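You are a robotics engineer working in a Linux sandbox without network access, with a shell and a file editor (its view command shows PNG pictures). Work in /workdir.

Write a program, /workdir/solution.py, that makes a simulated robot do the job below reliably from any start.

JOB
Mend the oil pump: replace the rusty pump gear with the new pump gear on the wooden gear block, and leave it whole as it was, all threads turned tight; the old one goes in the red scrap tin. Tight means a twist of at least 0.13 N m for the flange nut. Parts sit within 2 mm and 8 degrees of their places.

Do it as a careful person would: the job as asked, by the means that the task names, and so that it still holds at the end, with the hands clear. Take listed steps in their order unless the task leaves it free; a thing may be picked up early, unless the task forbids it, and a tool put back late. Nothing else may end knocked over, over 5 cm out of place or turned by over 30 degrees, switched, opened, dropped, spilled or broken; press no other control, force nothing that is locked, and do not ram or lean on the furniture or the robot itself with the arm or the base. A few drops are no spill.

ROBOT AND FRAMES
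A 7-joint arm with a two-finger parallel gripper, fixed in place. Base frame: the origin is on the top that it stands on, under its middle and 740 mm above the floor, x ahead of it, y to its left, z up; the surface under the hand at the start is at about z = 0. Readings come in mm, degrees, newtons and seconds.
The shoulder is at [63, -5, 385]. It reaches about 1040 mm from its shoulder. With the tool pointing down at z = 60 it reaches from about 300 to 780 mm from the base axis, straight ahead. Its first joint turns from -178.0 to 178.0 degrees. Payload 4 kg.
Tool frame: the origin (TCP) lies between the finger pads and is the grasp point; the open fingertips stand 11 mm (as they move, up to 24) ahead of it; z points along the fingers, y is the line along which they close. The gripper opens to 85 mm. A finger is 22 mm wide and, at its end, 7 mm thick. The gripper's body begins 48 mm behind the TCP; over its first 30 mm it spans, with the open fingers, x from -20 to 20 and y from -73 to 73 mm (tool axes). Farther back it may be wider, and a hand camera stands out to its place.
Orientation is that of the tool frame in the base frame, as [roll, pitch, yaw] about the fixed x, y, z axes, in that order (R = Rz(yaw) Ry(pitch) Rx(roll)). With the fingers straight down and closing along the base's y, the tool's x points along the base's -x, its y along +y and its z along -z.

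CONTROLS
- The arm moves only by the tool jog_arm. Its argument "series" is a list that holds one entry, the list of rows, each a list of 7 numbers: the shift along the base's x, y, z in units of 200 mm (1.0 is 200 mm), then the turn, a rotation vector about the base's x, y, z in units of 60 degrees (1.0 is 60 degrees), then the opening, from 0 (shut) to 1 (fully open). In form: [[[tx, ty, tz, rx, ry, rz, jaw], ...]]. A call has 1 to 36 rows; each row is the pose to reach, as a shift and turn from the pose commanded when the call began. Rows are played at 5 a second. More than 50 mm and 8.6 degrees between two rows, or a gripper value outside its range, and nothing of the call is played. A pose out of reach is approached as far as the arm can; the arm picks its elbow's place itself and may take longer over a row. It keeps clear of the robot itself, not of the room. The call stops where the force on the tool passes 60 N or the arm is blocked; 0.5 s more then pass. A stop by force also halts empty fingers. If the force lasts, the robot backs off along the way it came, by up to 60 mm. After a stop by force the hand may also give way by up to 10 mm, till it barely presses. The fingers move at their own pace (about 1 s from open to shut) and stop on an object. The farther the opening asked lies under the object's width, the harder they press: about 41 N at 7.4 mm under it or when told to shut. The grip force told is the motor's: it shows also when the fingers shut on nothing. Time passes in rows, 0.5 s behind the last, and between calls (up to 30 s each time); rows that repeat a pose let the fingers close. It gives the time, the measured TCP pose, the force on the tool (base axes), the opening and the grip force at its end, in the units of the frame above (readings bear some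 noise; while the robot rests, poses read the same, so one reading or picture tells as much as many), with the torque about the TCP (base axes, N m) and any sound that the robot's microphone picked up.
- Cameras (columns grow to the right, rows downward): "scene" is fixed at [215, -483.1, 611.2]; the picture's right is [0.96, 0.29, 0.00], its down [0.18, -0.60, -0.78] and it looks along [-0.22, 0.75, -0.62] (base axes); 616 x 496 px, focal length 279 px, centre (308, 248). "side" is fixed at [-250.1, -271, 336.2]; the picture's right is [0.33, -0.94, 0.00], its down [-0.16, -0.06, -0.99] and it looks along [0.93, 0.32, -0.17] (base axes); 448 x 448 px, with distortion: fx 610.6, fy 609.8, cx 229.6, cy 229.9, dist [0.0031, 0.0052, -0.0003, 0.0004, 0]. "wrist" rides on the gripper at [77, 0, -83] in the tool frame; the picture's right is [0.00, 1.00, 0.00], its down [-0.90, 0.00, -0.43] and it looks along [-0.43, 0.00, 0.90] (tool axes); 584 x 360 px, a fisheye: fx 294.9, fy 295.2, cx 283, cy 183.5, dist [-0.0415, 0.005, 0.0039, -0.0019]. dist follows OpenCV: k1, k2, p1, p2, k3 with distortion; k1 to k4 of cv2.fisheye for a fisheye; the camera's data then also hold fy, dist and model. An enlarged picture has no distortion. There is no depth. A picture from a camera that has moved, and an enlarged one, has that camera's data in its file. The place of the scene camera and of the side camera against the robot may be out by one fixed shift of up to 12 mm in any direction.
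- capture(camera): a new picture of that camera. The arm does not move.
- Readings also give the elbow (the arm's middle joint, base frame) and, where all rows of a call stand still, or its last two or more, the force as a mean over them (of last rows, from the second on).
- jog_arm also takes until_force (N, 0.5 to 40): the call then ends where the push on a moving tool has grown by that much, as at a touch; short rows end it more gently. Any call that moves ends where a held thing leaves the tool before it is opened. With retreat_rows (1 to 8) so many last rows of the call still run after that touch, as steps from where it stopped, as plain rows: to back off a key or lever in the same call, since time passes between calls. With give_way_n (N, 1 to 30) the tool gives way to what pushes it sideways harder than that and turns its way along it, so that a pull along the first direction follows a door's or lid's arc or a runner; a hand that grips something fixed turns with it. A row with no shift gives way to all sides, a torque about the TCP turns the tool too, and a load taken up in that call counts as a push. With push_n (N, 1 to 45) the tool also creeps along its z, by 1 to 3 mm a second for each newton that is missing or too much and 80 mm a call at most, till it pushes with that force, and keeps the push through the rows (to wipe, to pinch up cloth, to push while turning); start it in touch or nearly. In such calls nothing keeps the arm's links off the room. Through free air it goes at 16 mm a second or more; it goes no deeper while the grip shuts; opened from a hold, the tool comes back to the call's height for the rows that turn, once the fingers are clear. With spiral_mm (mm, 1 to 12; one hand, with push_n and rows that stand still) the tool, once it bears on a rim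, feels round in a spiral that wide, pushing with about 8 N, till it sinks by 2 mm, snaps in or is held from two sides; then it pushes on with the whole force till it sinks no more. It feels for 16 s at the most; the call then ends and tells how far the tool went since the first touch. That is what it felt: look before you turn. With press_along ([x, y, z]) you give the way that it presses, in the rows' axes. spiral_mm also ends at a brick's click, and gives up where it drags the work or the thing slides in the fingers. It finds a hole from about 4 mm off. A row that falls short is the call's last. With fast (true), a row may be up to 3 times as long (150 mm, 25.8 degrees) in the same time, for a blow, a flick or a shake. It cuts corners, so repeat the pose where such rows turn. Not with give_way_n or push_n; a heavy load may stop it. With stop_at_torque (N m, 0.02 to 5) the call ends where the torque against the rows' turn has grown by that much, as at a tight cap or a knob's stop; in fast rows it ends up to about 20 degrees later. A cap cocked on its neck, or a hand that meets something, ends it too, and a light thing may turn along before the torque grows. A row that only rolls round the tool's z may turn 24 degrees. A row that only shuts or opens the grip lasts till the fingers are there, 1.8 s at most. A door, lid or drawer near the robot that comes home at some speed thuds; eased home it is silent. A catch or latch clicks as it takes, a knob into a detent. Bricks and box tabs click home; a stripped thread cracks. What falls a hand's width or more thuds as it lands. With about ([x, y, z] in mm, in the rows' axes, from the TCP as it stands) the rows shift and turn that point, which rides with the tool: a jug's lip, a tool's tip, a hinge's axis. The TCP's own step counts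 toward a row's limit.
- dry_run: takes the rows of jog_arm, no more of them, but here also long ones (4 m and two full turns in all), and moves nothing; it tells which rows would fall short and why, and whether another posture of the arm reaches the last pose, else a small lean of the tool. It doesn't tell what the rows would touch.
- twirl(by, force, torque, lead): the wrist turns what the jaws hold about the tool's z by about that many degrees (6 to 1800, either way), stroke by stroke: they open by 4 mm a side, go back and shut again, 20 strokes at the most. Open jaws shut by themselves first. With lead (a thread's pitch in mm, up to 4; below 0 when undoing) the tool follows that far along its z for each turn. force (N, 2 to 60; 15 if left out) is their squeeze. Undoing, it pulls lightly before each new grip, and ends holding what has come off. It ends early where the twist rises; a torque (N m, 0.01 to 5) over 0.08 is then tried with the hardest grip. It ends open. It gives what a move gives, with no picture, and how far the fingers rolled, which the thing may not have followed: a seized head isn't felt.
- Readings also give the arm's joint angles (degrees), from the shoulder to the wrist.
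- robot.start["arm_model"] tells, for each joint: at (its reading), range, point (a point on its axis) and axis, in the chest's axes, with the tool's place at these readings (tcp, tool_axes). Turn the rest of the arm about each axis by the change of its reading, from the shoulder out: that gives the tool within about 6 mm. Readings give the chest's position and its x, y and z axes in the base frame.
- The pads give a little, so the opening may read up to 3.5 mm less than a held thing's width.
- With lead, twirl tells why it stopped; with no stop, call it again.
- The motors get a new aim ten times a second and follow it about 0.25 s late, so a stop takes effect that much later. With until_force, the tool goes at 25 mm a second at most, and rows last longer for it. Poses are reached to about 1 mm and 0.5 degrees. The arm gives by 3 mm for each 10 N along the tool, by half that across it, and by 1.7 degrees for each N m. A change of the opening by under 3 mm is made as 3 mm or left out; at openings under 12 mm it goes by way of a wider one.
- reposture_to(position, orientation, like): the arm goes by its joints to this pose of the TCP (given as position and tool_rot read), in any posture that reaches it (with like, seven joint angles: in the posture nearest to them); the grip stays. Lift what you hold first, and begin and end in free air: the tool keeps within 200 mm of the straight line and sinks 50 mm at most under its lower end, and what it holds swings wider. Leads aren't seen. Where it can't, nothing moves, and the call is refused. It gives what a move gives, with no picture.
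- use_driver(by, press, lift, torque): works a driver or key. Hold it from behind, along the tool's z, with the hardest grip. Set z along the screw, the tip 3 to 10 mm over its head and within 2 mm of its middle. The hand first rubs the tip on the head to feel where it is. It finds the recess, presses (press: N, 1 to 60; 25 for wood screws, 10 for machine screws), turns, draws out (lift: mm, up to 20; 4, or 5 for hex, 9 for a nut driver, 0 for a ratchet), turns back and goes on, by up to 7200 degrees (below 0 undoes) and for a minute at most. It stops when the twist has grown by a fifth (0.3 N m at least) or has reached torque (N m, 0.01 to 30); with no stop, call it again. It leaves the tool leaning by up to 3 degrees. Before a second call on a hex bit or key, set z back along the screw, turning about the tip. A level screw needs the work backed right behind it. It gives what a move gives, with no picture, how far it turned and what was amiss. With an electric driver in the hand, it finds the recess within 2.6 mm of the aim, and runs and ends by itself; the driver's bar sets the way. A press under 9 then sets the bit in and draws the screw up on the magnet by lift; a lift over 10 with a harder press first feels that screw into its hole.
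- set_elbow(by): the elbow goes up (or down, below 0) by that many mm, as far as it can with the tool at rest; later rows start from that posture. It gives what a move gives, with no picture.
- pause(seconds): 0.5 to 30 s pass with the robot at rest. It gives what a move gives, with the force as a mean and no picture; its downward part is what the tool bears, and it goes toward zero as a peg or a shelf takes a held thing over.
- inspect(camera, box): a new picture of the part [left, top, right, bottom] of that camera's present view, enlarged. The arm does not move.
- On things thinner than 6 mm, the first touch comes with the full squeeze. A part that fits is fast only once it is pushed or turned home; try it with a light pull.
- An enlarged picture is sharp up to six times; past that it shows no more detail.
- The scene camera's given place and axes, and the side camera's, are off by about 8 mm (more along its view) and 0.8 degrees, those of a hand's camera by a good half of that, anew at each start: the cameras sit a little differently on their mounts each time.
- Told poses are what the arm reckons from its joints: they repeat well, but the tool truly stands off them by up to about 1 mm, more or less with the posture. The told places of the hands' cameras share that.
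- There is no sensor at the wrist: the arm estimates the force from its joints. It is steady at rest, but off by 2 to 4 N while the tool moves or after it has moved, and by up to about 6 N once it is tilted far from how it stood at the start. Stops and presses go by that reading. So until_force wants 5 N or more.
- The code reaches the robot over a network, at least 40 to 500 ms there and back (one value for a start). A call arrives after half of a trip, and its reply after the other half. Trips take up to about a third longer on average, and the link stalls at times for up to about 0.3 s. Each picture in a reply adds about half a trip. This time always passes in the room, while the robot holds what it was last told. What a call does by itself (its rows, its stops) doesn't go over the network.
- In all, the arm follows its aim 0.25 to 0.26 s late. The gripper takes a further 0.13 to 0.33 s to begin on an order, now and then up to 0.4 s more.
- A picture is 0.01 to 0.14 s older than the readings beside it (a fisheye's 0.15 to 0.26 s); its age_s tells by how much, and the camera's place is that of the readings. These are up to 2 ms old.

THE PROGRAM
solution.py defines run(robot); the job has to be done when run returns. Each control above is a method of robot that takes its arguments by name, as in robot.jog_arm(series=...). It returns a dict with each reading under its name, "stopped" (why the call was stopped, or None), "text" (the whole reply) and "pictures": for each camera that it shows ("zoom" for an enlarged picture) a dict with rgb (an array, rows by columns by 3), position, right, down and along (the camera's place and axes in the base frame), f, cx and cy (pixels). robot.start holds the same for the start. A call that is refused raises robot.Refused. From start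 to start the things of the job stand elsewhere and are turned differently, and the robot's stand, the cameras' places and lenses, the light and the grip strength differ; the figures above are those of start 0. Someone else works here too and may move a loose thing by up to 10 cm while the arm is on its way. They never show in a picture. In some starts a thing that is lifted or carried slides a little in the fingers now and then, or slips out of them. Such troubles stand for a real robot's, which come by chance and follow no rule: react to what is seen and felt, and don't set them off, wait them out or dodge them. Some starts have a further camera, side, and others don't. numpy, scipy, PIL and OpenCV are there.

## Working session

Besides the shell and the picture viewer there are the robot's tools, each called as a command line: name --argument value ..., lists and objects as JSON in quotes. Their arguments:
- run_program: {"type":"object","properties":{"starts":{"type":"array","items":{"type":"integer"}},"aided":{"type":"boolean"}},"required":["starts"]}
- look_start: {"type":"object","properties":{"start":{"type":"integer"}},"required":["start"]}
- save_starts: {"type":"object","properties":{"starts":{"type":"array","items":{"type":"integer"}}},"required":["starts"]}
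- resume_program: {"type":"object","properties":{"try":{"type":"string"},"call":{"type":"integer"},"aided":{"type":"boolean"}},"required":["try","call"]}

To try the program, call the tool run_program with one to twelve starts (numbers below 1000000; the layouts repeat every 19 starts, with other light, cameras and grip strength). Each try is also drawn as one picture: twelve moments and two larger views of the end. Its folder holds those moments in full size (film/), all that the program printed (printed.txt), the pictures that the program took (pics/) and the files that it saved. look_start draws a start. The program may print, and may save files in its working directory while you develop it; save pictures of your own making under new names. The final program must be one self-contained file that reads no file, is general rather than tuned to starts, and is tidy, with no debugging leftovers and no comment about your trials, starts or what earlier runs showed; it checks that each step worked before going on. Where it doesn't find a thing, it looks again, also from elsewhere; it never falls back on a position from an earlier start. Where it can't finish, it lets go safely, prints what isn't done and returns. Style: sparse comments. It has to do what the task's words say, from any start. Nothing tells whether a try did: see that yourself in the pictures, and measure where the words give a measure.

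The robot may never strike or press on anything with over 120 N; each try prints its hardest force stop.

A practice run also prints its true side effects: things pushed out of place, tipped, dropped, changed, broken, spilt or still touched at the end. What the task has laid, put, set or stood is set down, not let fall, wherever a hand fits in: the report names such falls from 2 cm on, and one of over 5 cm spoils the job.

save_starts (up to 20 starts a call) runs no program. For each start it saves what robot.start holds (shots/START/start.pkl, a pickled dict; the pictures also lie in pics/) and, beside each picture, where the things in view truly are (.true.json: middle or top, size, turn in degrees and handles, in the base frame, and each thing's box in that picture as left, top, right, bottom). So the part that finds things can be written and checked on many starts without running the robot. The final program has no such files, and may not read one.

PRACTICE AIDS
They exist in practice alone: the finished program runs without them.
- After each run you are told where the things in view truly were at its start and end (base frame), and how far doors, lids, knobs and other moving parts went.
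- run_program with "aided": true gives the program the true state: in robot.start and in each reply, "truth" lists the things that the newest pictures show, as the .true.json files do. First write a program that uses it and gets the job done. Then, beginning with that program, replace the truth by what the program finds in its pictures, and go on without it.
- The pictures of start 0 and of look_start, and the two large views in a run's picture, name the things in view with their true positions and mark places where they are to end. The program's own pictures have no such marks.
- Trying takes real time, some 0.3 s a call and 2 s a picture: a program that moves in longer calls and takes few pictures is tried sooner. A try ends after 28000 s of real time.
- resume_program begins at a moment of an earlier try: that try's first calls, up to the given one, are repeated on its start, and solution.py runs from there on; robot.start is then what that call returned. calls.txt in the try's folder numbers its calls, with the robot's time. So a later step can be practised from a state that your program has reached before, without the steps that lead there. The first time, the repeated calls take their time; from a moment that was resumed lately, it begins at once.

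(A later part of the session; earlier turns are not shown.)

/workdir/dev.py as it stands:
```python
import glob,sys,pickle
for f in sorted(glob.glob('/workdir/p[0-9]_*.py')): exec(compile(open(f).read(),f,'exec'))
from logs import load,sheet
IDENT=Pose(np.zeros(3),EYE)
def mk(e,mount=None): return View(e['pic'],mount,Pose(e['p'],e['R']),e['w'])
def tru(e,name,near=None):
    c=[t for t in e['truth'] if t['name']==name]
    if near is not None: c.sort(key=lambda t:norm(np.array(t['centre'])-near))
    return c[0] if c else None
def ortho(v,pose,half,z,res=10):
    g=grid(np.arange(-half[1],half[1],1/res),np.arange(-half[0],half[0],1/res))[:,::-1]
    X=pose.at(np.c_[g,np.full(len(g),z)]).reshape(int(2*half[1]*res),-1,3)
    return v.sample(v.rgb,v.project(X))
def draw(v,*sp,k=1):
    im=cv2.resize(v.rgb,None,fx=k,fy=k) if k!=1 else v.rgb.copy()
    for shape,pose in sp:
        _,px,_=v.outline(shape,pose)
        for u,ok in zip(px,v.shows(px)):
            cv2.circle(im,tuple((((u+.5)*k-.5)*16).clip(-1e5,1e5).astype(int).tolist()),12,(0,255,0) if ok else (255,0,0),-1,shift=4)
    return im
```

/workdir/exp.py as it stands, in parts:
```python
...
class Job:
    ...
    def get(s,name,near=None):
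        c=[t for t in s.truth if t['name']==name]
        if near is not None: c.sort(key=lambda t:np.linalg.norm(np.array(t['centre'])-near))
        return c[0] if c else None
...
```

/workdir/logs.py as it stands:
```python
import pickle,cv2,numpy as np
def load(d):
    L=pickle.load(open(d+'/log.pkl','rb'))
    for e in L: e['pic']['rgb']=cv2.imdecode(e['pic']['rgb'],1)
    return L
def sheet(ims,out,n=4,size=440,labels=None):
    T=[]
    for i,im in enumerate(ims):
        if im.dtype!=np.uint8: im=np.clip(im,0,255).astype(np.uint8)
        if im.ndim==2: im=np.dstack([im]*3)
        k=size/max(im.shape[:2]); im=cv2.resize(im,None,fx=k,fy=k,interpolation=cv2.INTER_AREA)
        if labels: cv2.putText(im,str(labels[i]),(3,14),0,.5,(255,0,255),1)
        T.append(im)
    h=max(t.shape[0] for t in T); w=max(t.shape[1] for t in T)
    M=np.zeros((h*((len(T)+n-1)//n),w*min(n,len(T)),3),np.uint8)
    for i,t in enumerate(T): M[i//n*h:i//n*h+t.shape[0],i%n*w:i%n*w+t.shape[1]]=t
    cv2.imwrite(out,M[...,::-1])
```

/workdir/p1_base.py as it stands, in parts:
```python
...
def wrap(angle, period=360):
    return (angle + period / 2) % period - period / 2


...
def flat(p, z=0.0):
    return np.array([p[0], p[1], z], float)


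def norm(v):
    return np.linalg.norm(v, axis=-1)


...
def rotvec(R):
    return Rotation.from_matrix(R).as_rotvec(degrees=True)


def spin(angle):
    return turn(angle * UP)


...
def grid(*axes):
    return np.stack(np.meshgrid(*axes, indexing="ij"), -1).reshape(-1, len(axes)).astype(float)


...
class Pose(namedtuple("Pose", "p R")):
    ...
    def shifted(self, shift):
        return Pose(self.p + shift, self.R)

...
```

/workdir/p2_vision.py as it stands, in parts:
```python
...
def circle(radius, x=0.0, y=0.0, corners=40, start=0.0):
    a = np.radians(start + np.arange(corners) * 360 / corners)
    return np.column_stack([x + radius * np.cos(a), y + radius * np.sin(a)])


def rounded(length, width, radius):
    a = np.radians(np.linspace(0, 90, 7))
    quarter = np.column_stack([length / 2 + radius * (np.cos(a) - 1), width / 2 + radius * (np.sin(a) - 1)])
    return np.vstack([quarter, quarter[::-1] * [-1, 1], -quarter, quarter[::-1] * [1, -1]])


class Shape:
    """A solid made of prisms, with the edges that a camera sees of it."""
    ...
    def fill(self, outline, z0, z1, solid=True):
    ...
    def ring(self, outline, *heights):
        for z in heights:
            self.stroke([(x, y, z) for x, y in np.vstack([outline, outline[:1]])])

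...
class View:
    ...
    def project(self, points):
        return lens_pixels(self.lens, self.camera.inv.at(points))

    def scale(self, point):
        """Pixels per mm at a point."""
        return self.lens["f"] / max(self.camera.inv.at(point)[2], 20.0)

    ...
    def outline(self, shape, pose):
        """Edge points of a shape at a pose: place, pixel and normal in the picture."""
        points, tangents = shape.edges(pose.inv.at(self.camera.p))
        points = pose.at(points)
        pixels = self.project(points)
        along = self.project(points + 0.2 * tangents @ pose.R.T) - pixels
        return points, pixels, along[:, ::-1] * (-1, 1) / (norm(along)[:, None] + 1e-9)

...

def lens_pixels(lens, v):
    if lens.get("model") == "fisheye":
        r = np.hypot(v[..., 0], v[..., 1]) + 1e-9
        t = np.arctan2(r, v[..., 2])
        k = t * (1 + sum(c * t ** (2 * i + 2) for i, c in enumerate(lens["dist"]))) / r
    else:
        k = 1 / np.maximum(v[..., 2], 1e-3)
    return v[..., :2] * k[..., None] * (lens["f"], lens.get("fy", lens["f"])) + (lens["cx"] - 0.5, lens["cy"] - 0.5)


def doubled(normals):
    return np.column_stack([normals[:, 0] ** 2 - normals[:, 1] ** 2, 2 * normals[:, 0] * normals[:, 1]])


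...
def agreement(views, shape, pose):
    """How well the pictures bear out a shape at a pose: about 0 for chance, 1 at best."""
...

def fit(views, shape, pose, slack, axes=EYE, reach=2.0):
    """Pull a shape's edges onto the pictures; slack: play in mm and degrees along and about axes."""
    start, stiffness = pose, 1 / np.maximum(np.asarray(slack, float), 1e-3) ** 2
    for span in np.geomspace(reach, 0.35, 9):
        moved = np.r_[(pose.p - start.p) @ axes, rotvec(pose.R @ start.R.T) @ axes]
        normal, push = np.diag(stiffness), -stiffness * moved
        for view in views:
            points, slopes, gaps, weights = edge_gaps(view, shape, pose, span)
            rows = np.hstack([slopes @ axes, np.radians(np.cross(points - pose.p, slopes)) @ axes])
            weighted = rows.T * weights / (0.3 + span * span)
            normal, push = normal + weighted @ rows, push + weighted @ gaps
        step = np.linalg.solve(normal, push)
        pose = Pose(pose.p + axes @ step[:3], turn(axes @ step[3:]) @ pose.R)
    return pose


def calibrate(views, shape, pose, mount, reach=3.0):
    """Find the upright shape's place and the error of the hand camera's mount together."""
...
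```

View /workdir/v/a.png

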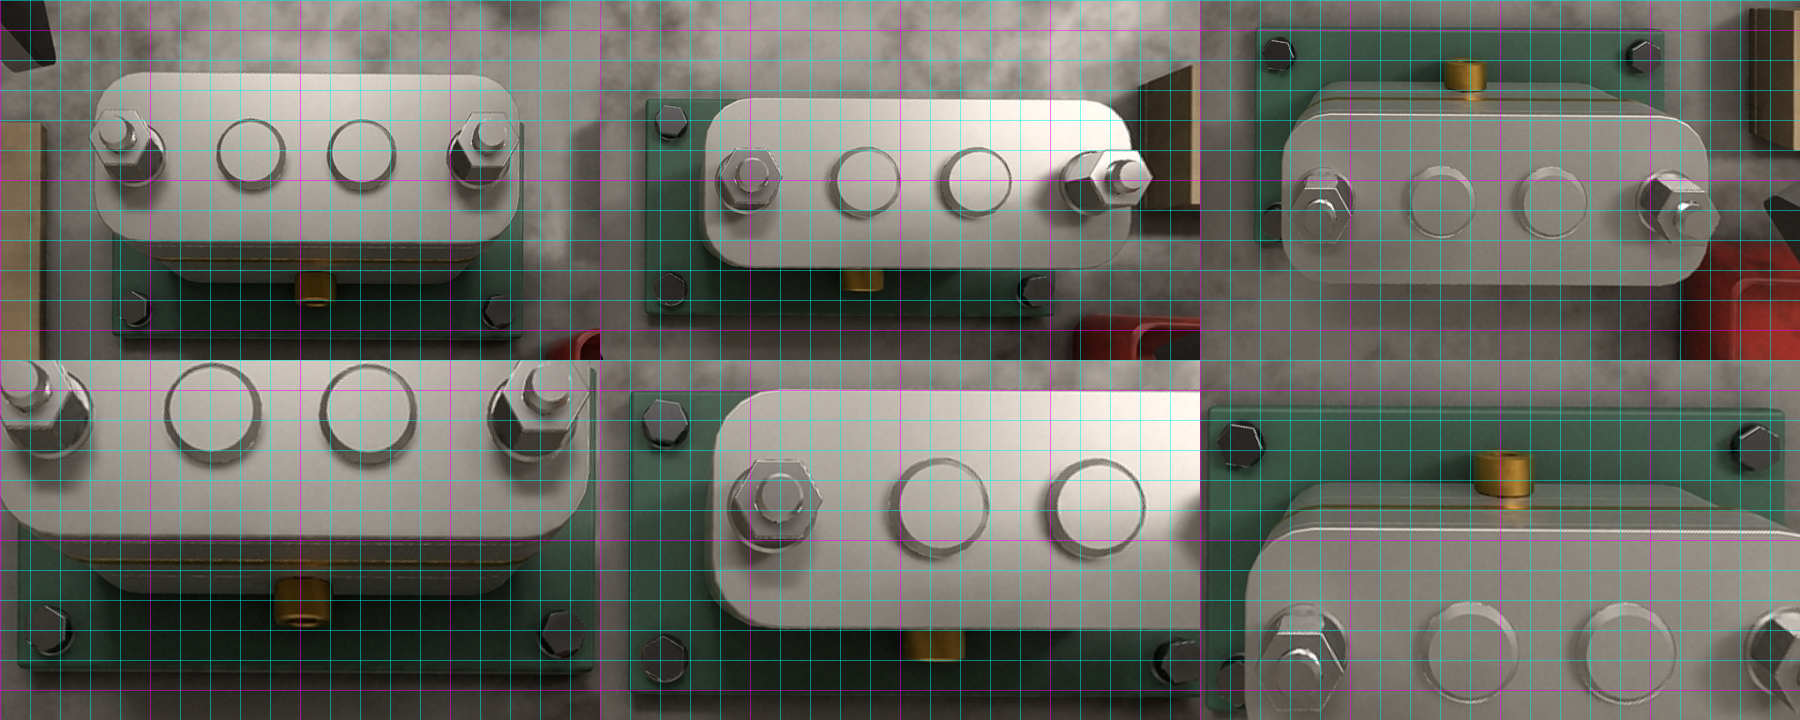

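```bash
cd /workdir && cat > t3.py <<'E'
from dev import *
import json
for s in range(19):
    T={}
    for f in glob.glob(f'shots/{s}/pics/*.true.json'):
        d=json.load(open(f)); d=d if isinstance(d,list) else d.get('things',d)
        for t in d:
            if t['name']=='pump gear' and t['centre'][2]>35: continue
            T[t['name']]=t
    c=T['pump cover']; P=Pose(flat(c['centre']),spin(c['yaw']))
    if 'red scrap tin' in T and P.inv.at(T['red scrap tin']['centre'])[0]<0: P=Pose(P.p,spin(c['yaw']+180))
    f=lambda n:(P.inv.at(T[n]['centre'])[:2].round().astype(int).tolist() if n in T else None)
    tall=[(n[:14],P.inv.at(t['centre'])[:2].round().astype(int).tolist(),int(t['foot_top_z'][1])) for n,t in T.items() if 'centre' in t and t['foot_top_z'][1]>100 and norm(P.inv.at(t['centre'])[:2])<600]
    print(s,P.p[:2],round(P.yaw),'robot',P.inv.at([60,0,0])[:2].round(),'gear',f('pump gear'),'r',round(norm(flat(T['pump gear']['centre'])-[60,0,0])) if 'pump gear' in T else None,'tin',f('red scrap tin'),'blk',f('wooden gear block'),tall[:3])
ims=[]
for r in (2,7,9,14,15,17):
    L=load(f'runs/009_start{r}'); ims+=[e['pic']['rgb'] for e in L if e['tag']=='over'][:1]
sheet(ims,'v/a.png',3,584)
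E
python t3.py
```

```text
0 [474. 134.] -135 robot [ 387. -198.] gear [127, -83] r 284 tin None blk None []
1 [240. 630.] -90 robot [ 630. -180.] gear [136, -112] r 499 tin [159, 108] blk [170, -30] []
2 [615. 276.] -135 robot [ 588. -197.] gear [114, -151] r 476 tin [163, 81] blk [170, -30] []
3 [ 92. 361.] 45 robot [-278. -233.] gear [119, -68] r 430 tin None blk [199, -74] []
4 [240. 530.] -90 robot [ 530. -180.] gear [-28, 114] r 631 tin [102, 125] blk [170, -30] [('oil pump leafl', [61, 298], 265)]
5 [545. 205.] -135 robot [ 488. -198.] gear [-28, -79] r 530 tin [172, 86] blk [170, -30] [('oil pump leafl', [-97, 301], 265)]
6 [544. 205.] -135 robot [ 487. -197.] gear [54, -91] r 446 tin None blk None []
7 [240. 630.] -90 robot [ 630. -180.] gear [56, -91] r 581 tin [161, 92] blk [170, -30] []
8 [320. 240.] 0 robot [-260. -240.] gear [13, -85] r 314 tin [144, 117] blk [170, -30] [('oil pump leafl', [-51, 296], 265)]
9 [ 630. -240.] -180 robot [ 570. -240.] gear [93, -144] r 487 tin None blk [170, -30] []
10 [ 92. 361.] 45 robot [-278. -233.] gear [38, -99] r 343 tin [156, 110] blk [170, -30] []
11 [270. 190.] 0 robot [-210. -190.] gear [137, -116] r 355 tin None blk None [('oil pump leafl', [101, 300], 265)]
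12 [320. 240.] 0 robot [-260. -240.] gear [173, -124] r 448 tin None blk None [('oil pump leafl', [-75, 312], 265)]
13 [240. 630.] -90 robot [ 630. -180.] gear [124, -107] r 511 tin None blk [170, -30] []
14 [ 630. -240.] -180 robot [ 570. -240.] gear [-5, 93] r 664 tin None blk None []
15 [240. 530.] -90 robot [ 530. -180.] gear [167, -118] r 368 tin [166, 82] blk None []
16 [615. 276.] -135 robot [ 588. -197.] gear [-1, -146] r 591 tin None blk None []
17 [270. 240.] 0 robot [-210. -240.] gear [102, -155] r 323 tin [144, 103] blk [170, -30] [('oil pump leafl', [10, 302], 265)]
18 [270. 190.] 0 robot [-210. -190.] gear [27, -135] r 243 tin [165, 100] blk [170, -30] []
```

View /workdir/v/a.png

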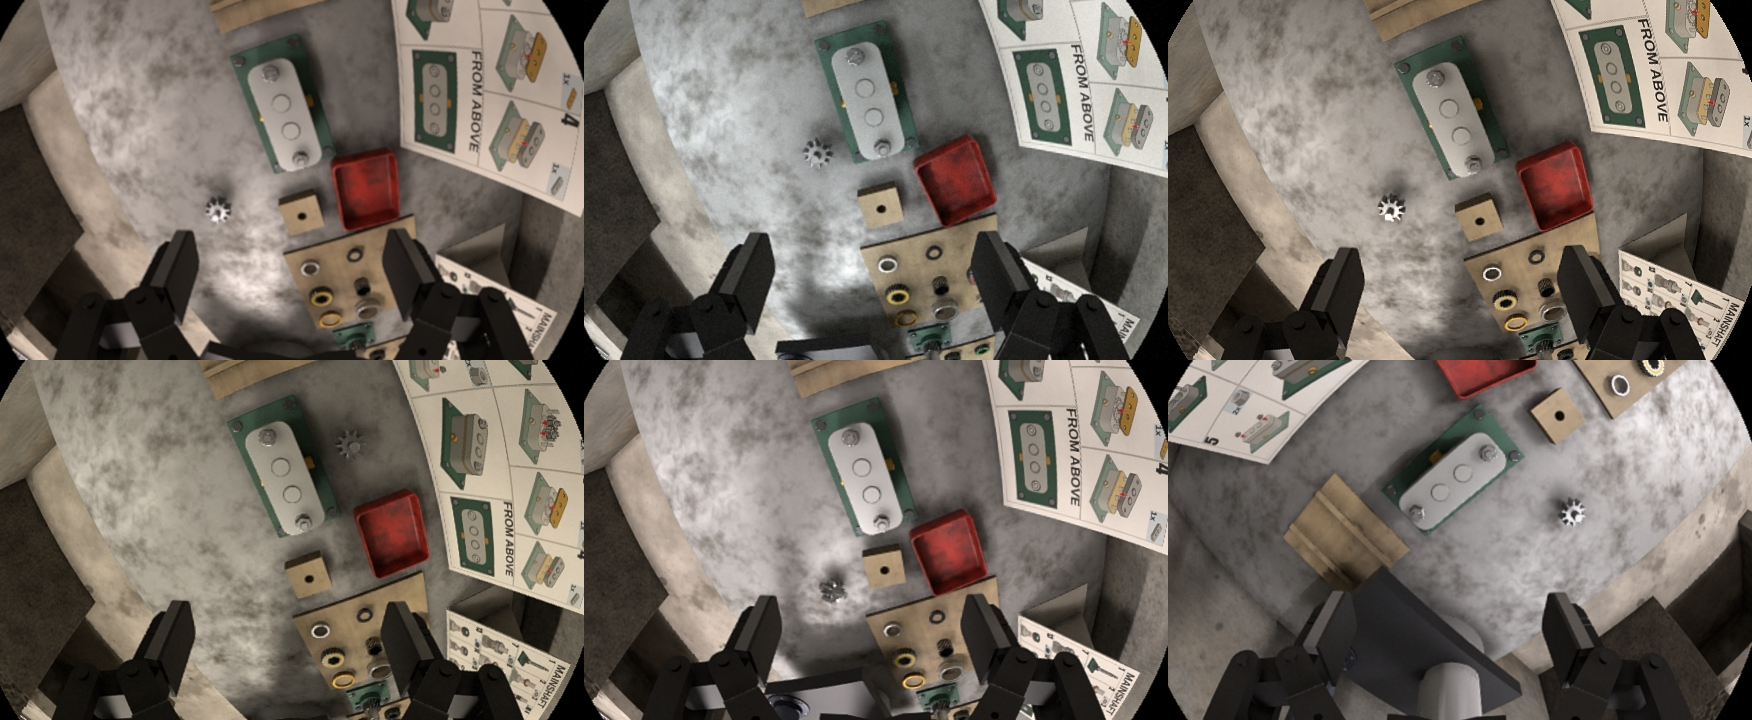

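```bash
cd /workdir && python - <<'E'
s=open('p2_vision.py').read()
s=s.replace('''        return lens_pixels(self.lens, self.camera.inv.at(points))
''','''        return np.stack(lens_pixels(self.lens, *np.moveaxis(self.camera.inv.at(points), -1, 0)), -1)
''')
a=s.index('def lens_pixels'); b=s.index('def doubled')
s=s[:a]+'''def lens_pixels(lens, x, y, z):
    if lens.get("model") == "fisheye":
        r = np.hypot(x, y) + 1e-6
        t = np.arctan2(r, z)
        k = t * (1 + sum(float(c) * t ** (2 * i + 2) for i, c in enumerate(lens["dist"]))) / r
    else:
        k = 1 / np.maximum(z, 1e-3)
    return (x * k * float(lens["f"]) + float(lens["cx"] - 0.5),
            y * k * float(lens.get("fy", lens["f"])) + float(lens["cy"] - 0.5))


'''+s[b:]
s=s.replace('''def fit(views''','''def search(views, shape, rests, centre, half, step, keep=1, most=160):
    """The likeliest poses of a shape in one of its rests, within half of centre along x and y."""
    offsets = np.arange(-round(half / step), round(half / step) + 1) * step
    shifts = grid(offsets, offsets, [0])
    found = []
    for rest in rests:
        pose, total, count = rest.shifted(flat(centre)), np.zeros(len(shifts)), 1
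        for view in views:
            points, _, normals = view.outline(shape, pose)
            some = slice(None, None, len(points) // most + 1)
            local, moved = view.camera.inv.at(points[some]).astype(np.float32), (shifts @ view.camera.R).astype(np.float32)
            if len(local):
                pixels = lens_pixels(view.lens, *[moved[:, i, None] + local[:, i] for i in range(3)])
                field = cv2.remap(view.field(max(1.0, 0.6 * step * view.scale(pose.p))), *pixels, cv2.INTER_LINEAR)
                total += field.reshape(len(shifts), -1) @ doubled(normals[some]).astype(np.float32).ravel()
                count += len(local)
        scores = total.reshape(len(offsets), -1) / count
        peaks = np.flatnonzero(scores == ndimage.maximum_filter(scores, 5))
        found += [(scores.flat[i], pose.shifted(shifts[i])) for i in peaks[np.argsort(-scores.flat[peaks])[:keep]]]
    return sorted(found, key=lambda item: -item[0])[:keep]


def fit(views''')
open('p2_vision.py','w').write(s)
E
cat > t1.py <<'E'
from dev import *
import time
def mkpump():
    s=Shape((100,55),0,93,2.5)
    s.fill(rounded(140,56,16),10,76); s.ring(rounded(140,56,16),76)
    for x in(-17.5,17.5): s.ring(circle(10,x),79.5); s.fill(circle(10,x),76,79.5)
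    for x in(-56,56): s.fill(circle(9.5,x),76,88); s.fill(circle(5,x),88,92)
    return s
S=mkpump()
def cal(L,S):
    E=[e for e in L if e['tag']=='pump']; V=[mk(e) for e in E]
    t=tru(E[1],'pump cover'); T=Pose(flat(t['centre']),spin(t['yaw']))
    P=[search([v],S,[Pose(np.zeros(3),spin(t['yaw']+a)) for a in(-2,0,2)],T.p,20,1.5)[0] for v in V]
    A=np.vstack([np.c_[np.eye(2),-v.told.R[:2]] for v in V]+[np.c_[np.zeros((3,2)),0.1*EYE],np.r_[0,0,V[0].told.R[2]][None]]); b=np.r_[np.concatenate([p.p[:2] for _,p in P]),0,0,0,0]
    x=np.linalg.lstsq(A,b,rcond=None)[0]
    mount=Pose(x[2:],EYE)
    for v in V: v.camera=v.told@mount
    pose,mount=calibrate(V,S,Pose(flat(x),T.R),mount,3)
    return V,T,pose,mount,P
if __name__=='__main__':
  for r in (9,2,3,4,5,7,8,10,14,15,16,17):
    L=load(f'runs/009_start{r}'); t0=time.time()
    V,T,pose,mount,P=cal(L,S)
    print(r,[round(s,2) for s,_ in P],(pose.p-T.p).round(2),round(wrap(pose.yaw-T.yaw),2),mount.p.round(1),rotvec(mount.R).round(2),round(agreement(V,S,pose),2),round(time.time()-t0,1))
    if r==9:
        ims=[draw(v,(S,pose)) for v in V]+[ortho(v,pose,(105,60),10,2.8) for v in V]
        sheet(ims,'v/a.png',3,588)
E
python t1.py
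```

```text
9 [np.float64(0.82), np.float64(0.79), np.float64(0.74)] [1.13 1.07 0.  ] 0.34 [-4.7 -6.3 -0.1] [-0.34  0.05  0.04] 0.85 0.4
2 [np.float64(0.51), np.float64(0.64), np.float64(0.54)] [-1.17 -0.07 -0.  ] -0.33 [-6.5 -1.1 -8.3] [-0.79  0.71  0.64] 0.85 0.3
3 [np.float64(0.5), np.float64(0.6), np.float64(0.66)] [ 0.88 -0.29  0.  ] 0.59 [ 1.2 -2.   6.7] [-0.23 -0.28 -0.27] 0.82 0.3
4 [np.float64(0.8), np.float64(0.86), np.float64(0.68)] [-1.29 -1.26  0.  ] 0.69 [ 0.7 -5.1  2.3] [-1.32 -0.28 -0.17] 0.8 0.3
5 [np.float64(0.83), np.float64(0.88), np.float64(0.75)] [-1.8  -0.51  0.  ] -0.41 [ 1.  -4.2  2.2] [-1.7  -0.54  0.36] 0.82 0.4
7 [np.float64(0.81), np.float64(0.83), np.float64(0.72)] [0.46 0.58 0.  ] -0.09 [-3.5 -0.5  0.9] [-0.8   0.12  0.42] 0.82 0.4
8 [np.float64(0.57), np.float64(0.65), np.float64(0.7)] [-0.72 -2.14  0.  ] 0.49 [ 1.9 -3.   3.8] [ 0.18  0.13 -0.39] 0.84 0.4
10 [np.float64(0.69), np.float64(0.74), np.float64(0.75)] [ 0.71 -0.15 -0.  ] -0.17 [ 4.6 -0.5 -4.6] [ 0.35 -0.27 -0.18] 0.83 0.4
14 [np.float64(0.73), np.float64(0.77), np.float64(0.67)] [ 0.42 -1.74 -0.  ] -0.67 [-3.7 -5.5 -5.5] [-0.54  0.15  0.2 ] 0.85 0.4
15 [np.float64(0.52), np.float64(0.42), np.float64(0.55)] [-1.05 -0.61 -0.  ] 0.69 [-0.6  3.  -0.6] [ 0.69 -0.99 -0.49] 0.49 0.3
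16 [np.float64(0.56), np.float64(0.49), np.float64(0.43)] [ 0.57 -1.79  0.  ] -0.3 [-1.6 -2.  10.4] [-0.58  0.11  0.33] 0.8 0.4
17 [np.float64(0.69), np.float64(0.61), np.float64(0.59)] [ 1.79 -0.87 -0.  ] -0.2 [ 1.1  0.4 -7.3] [ 0.38 -0.12 -0.12] 0.82 0.4
```

View /workdir/v/a.png

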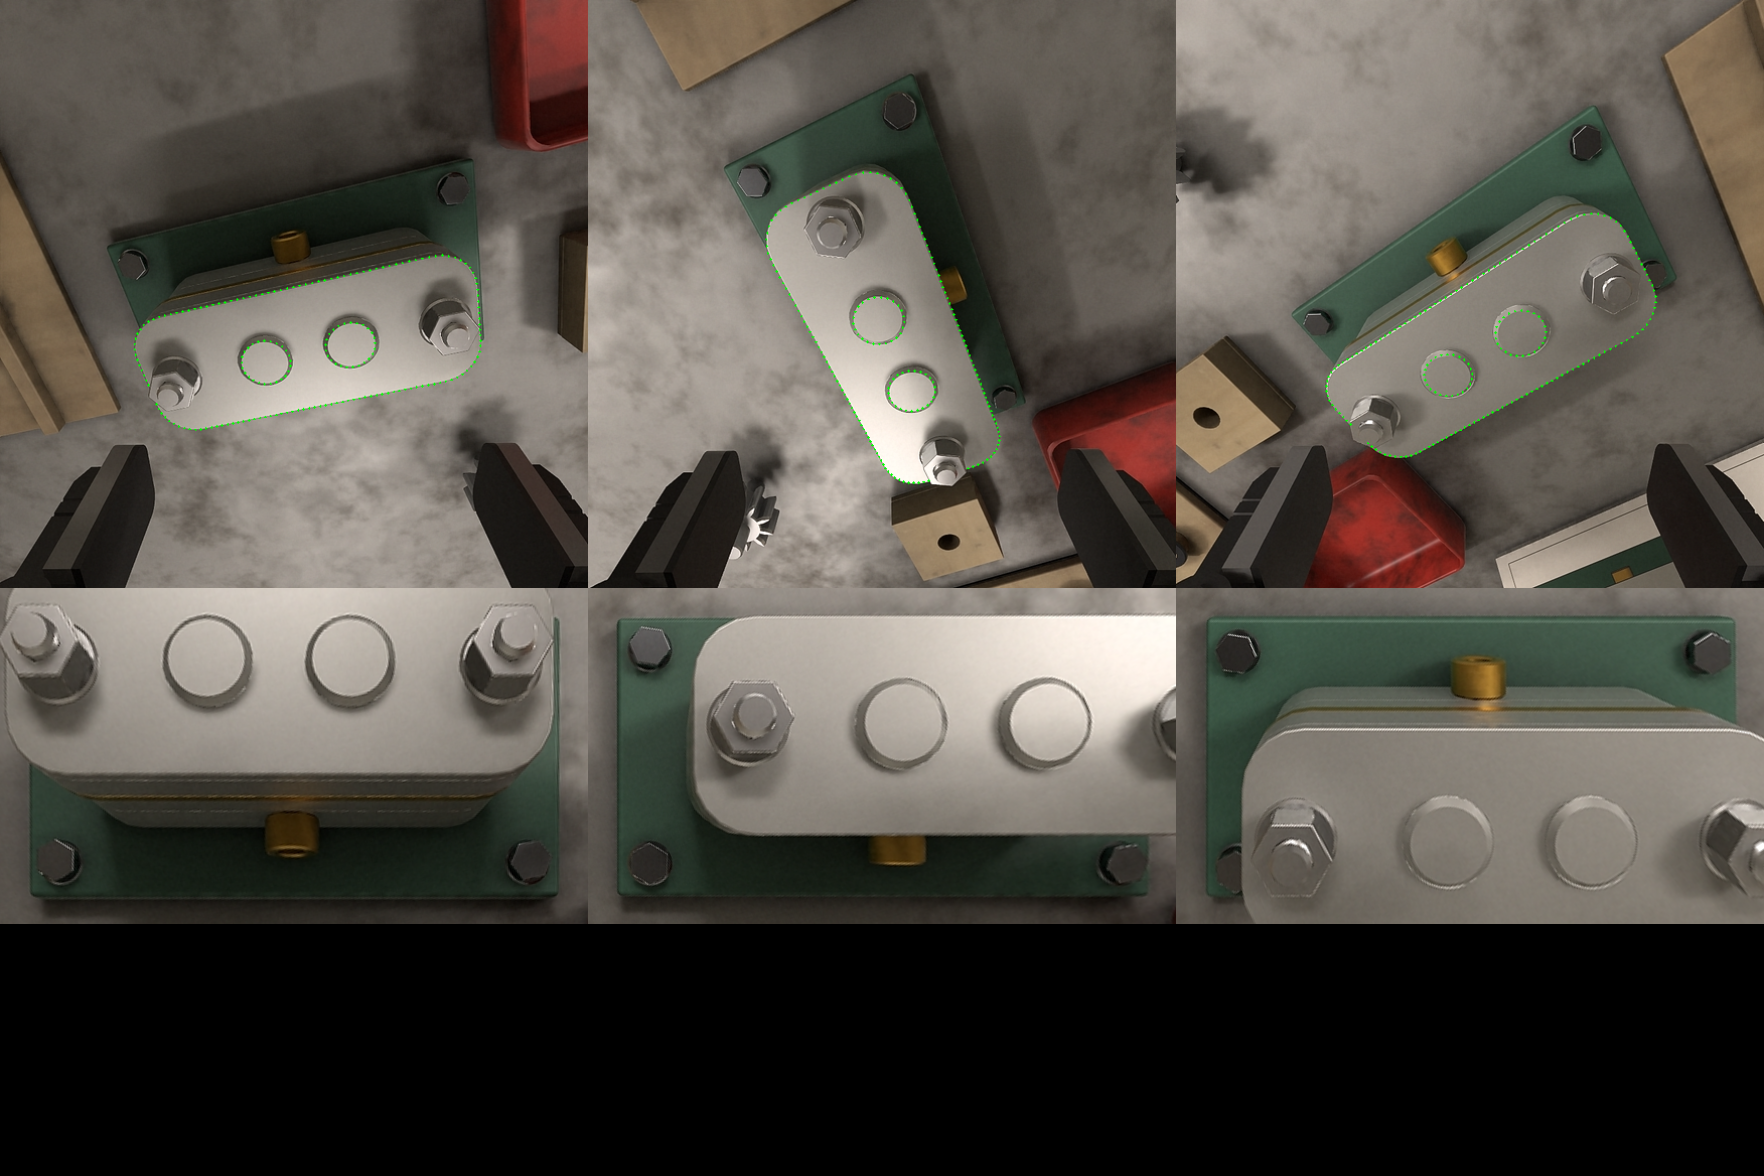

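```bash
cd /workdir && cat >> dev.py <<'E'
def gridded(im,half,res,step=10):
    im=im.copy()
    for ax,h in ((1,half[0]),(0,half[1])):
        for x in range(-(h//step)*step,h+1,step):
            u=min(int((x+h)*res),im.shape[ax]-1); sl=(slice(None),u) if ax else u
            im[sl]=im[sl]*0.6+(np.array([0,100,100]) if x else np.array([100,0,100]))
    return im
E
cat > t2.py <<'E'
from t1 import *
L=load('runs/009_start9'); V,T,pose,mount,P=cal(L,S)
g=lambda tag,i=0: mk([e for e in L if e['tag']==tag][i],mount)
ims=[gridded(ortho(g('gears'),pose,(75,35),52,12),(75,35),12,5),gridded(ortho(g('brass wear plate_on'),pose,(75,35),57,12),(75,35),12,5)]
cv2.imwrite('v/a.png',np.vstack(ims)[...,::-1])
E
python t2.py
```

```text
(no output)
```

View /workdir/v/a.png

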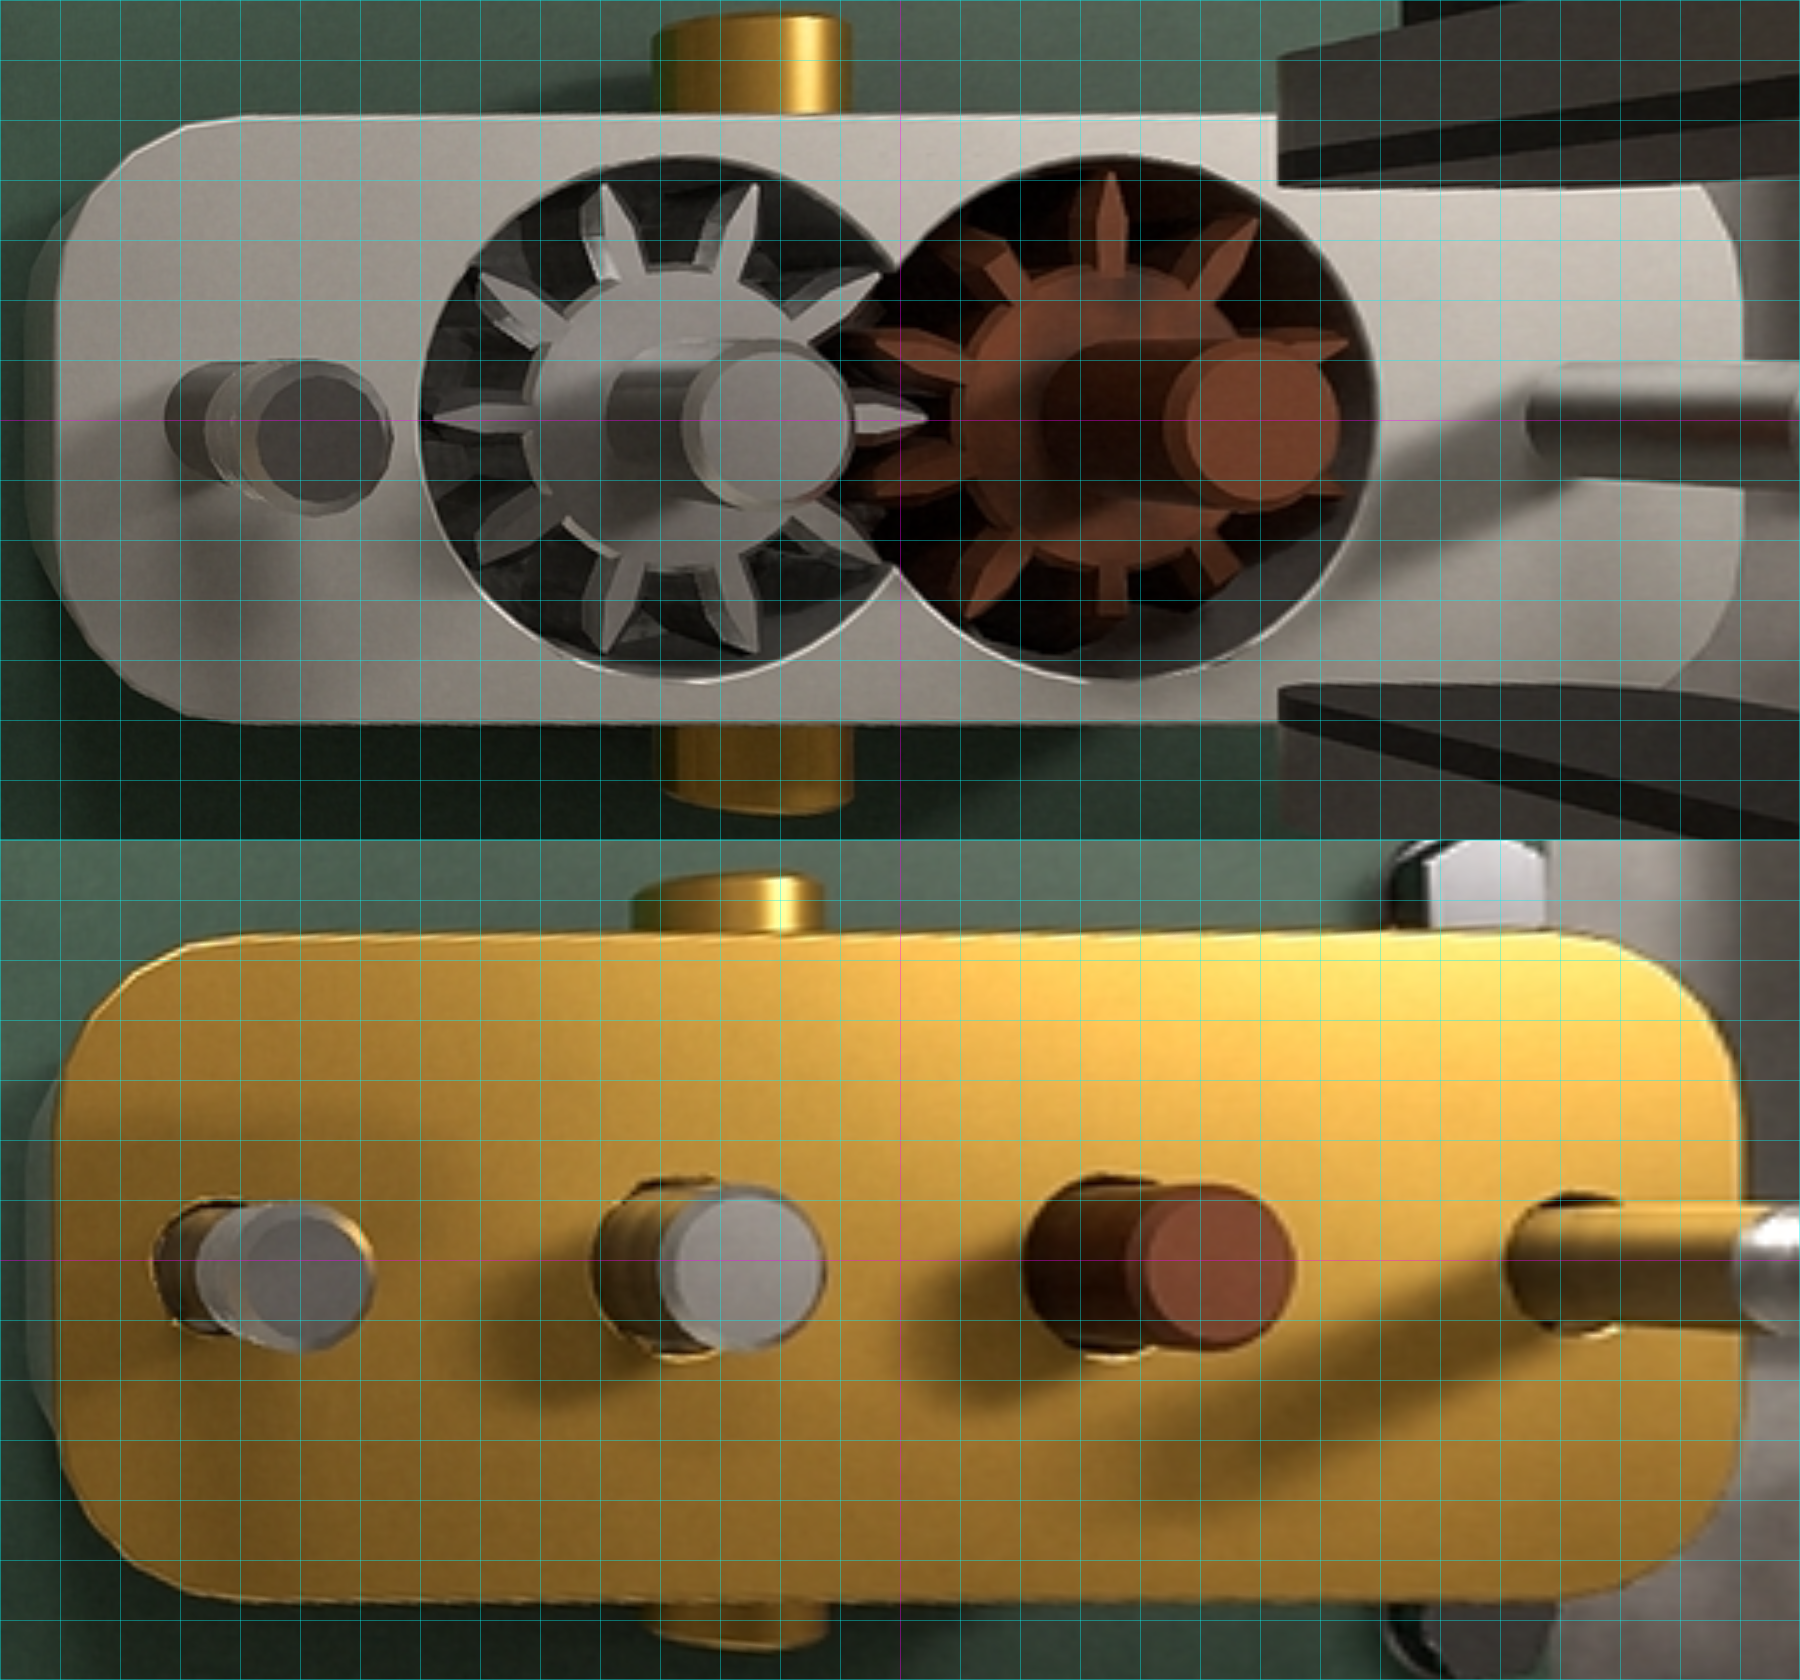

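```bash
cd /workdir && cat > t2.py <<'E'
from t1 import *
L=load('runs/009_start9')
g=lambda tag,i=0: [e for e in L if e['tag']==tag][i]['pic']['rgb']
ims=[g('nut_on'),g('nut_hand'),g('nut_table'),g('nut_hand',2),g('gear_near'),g('gear_hand'),g('gear_hand2'),g('pump cover_hand'),g('pump cover_table'),g('brass wear plate_hand'),g('tin_done')]
L=load('runs/009_start3'); ims+=[g('gear_tipped',1)]
sheet(ims,'v/a.png',4,450)
E
python t2.py
```

```text
(no output)
```

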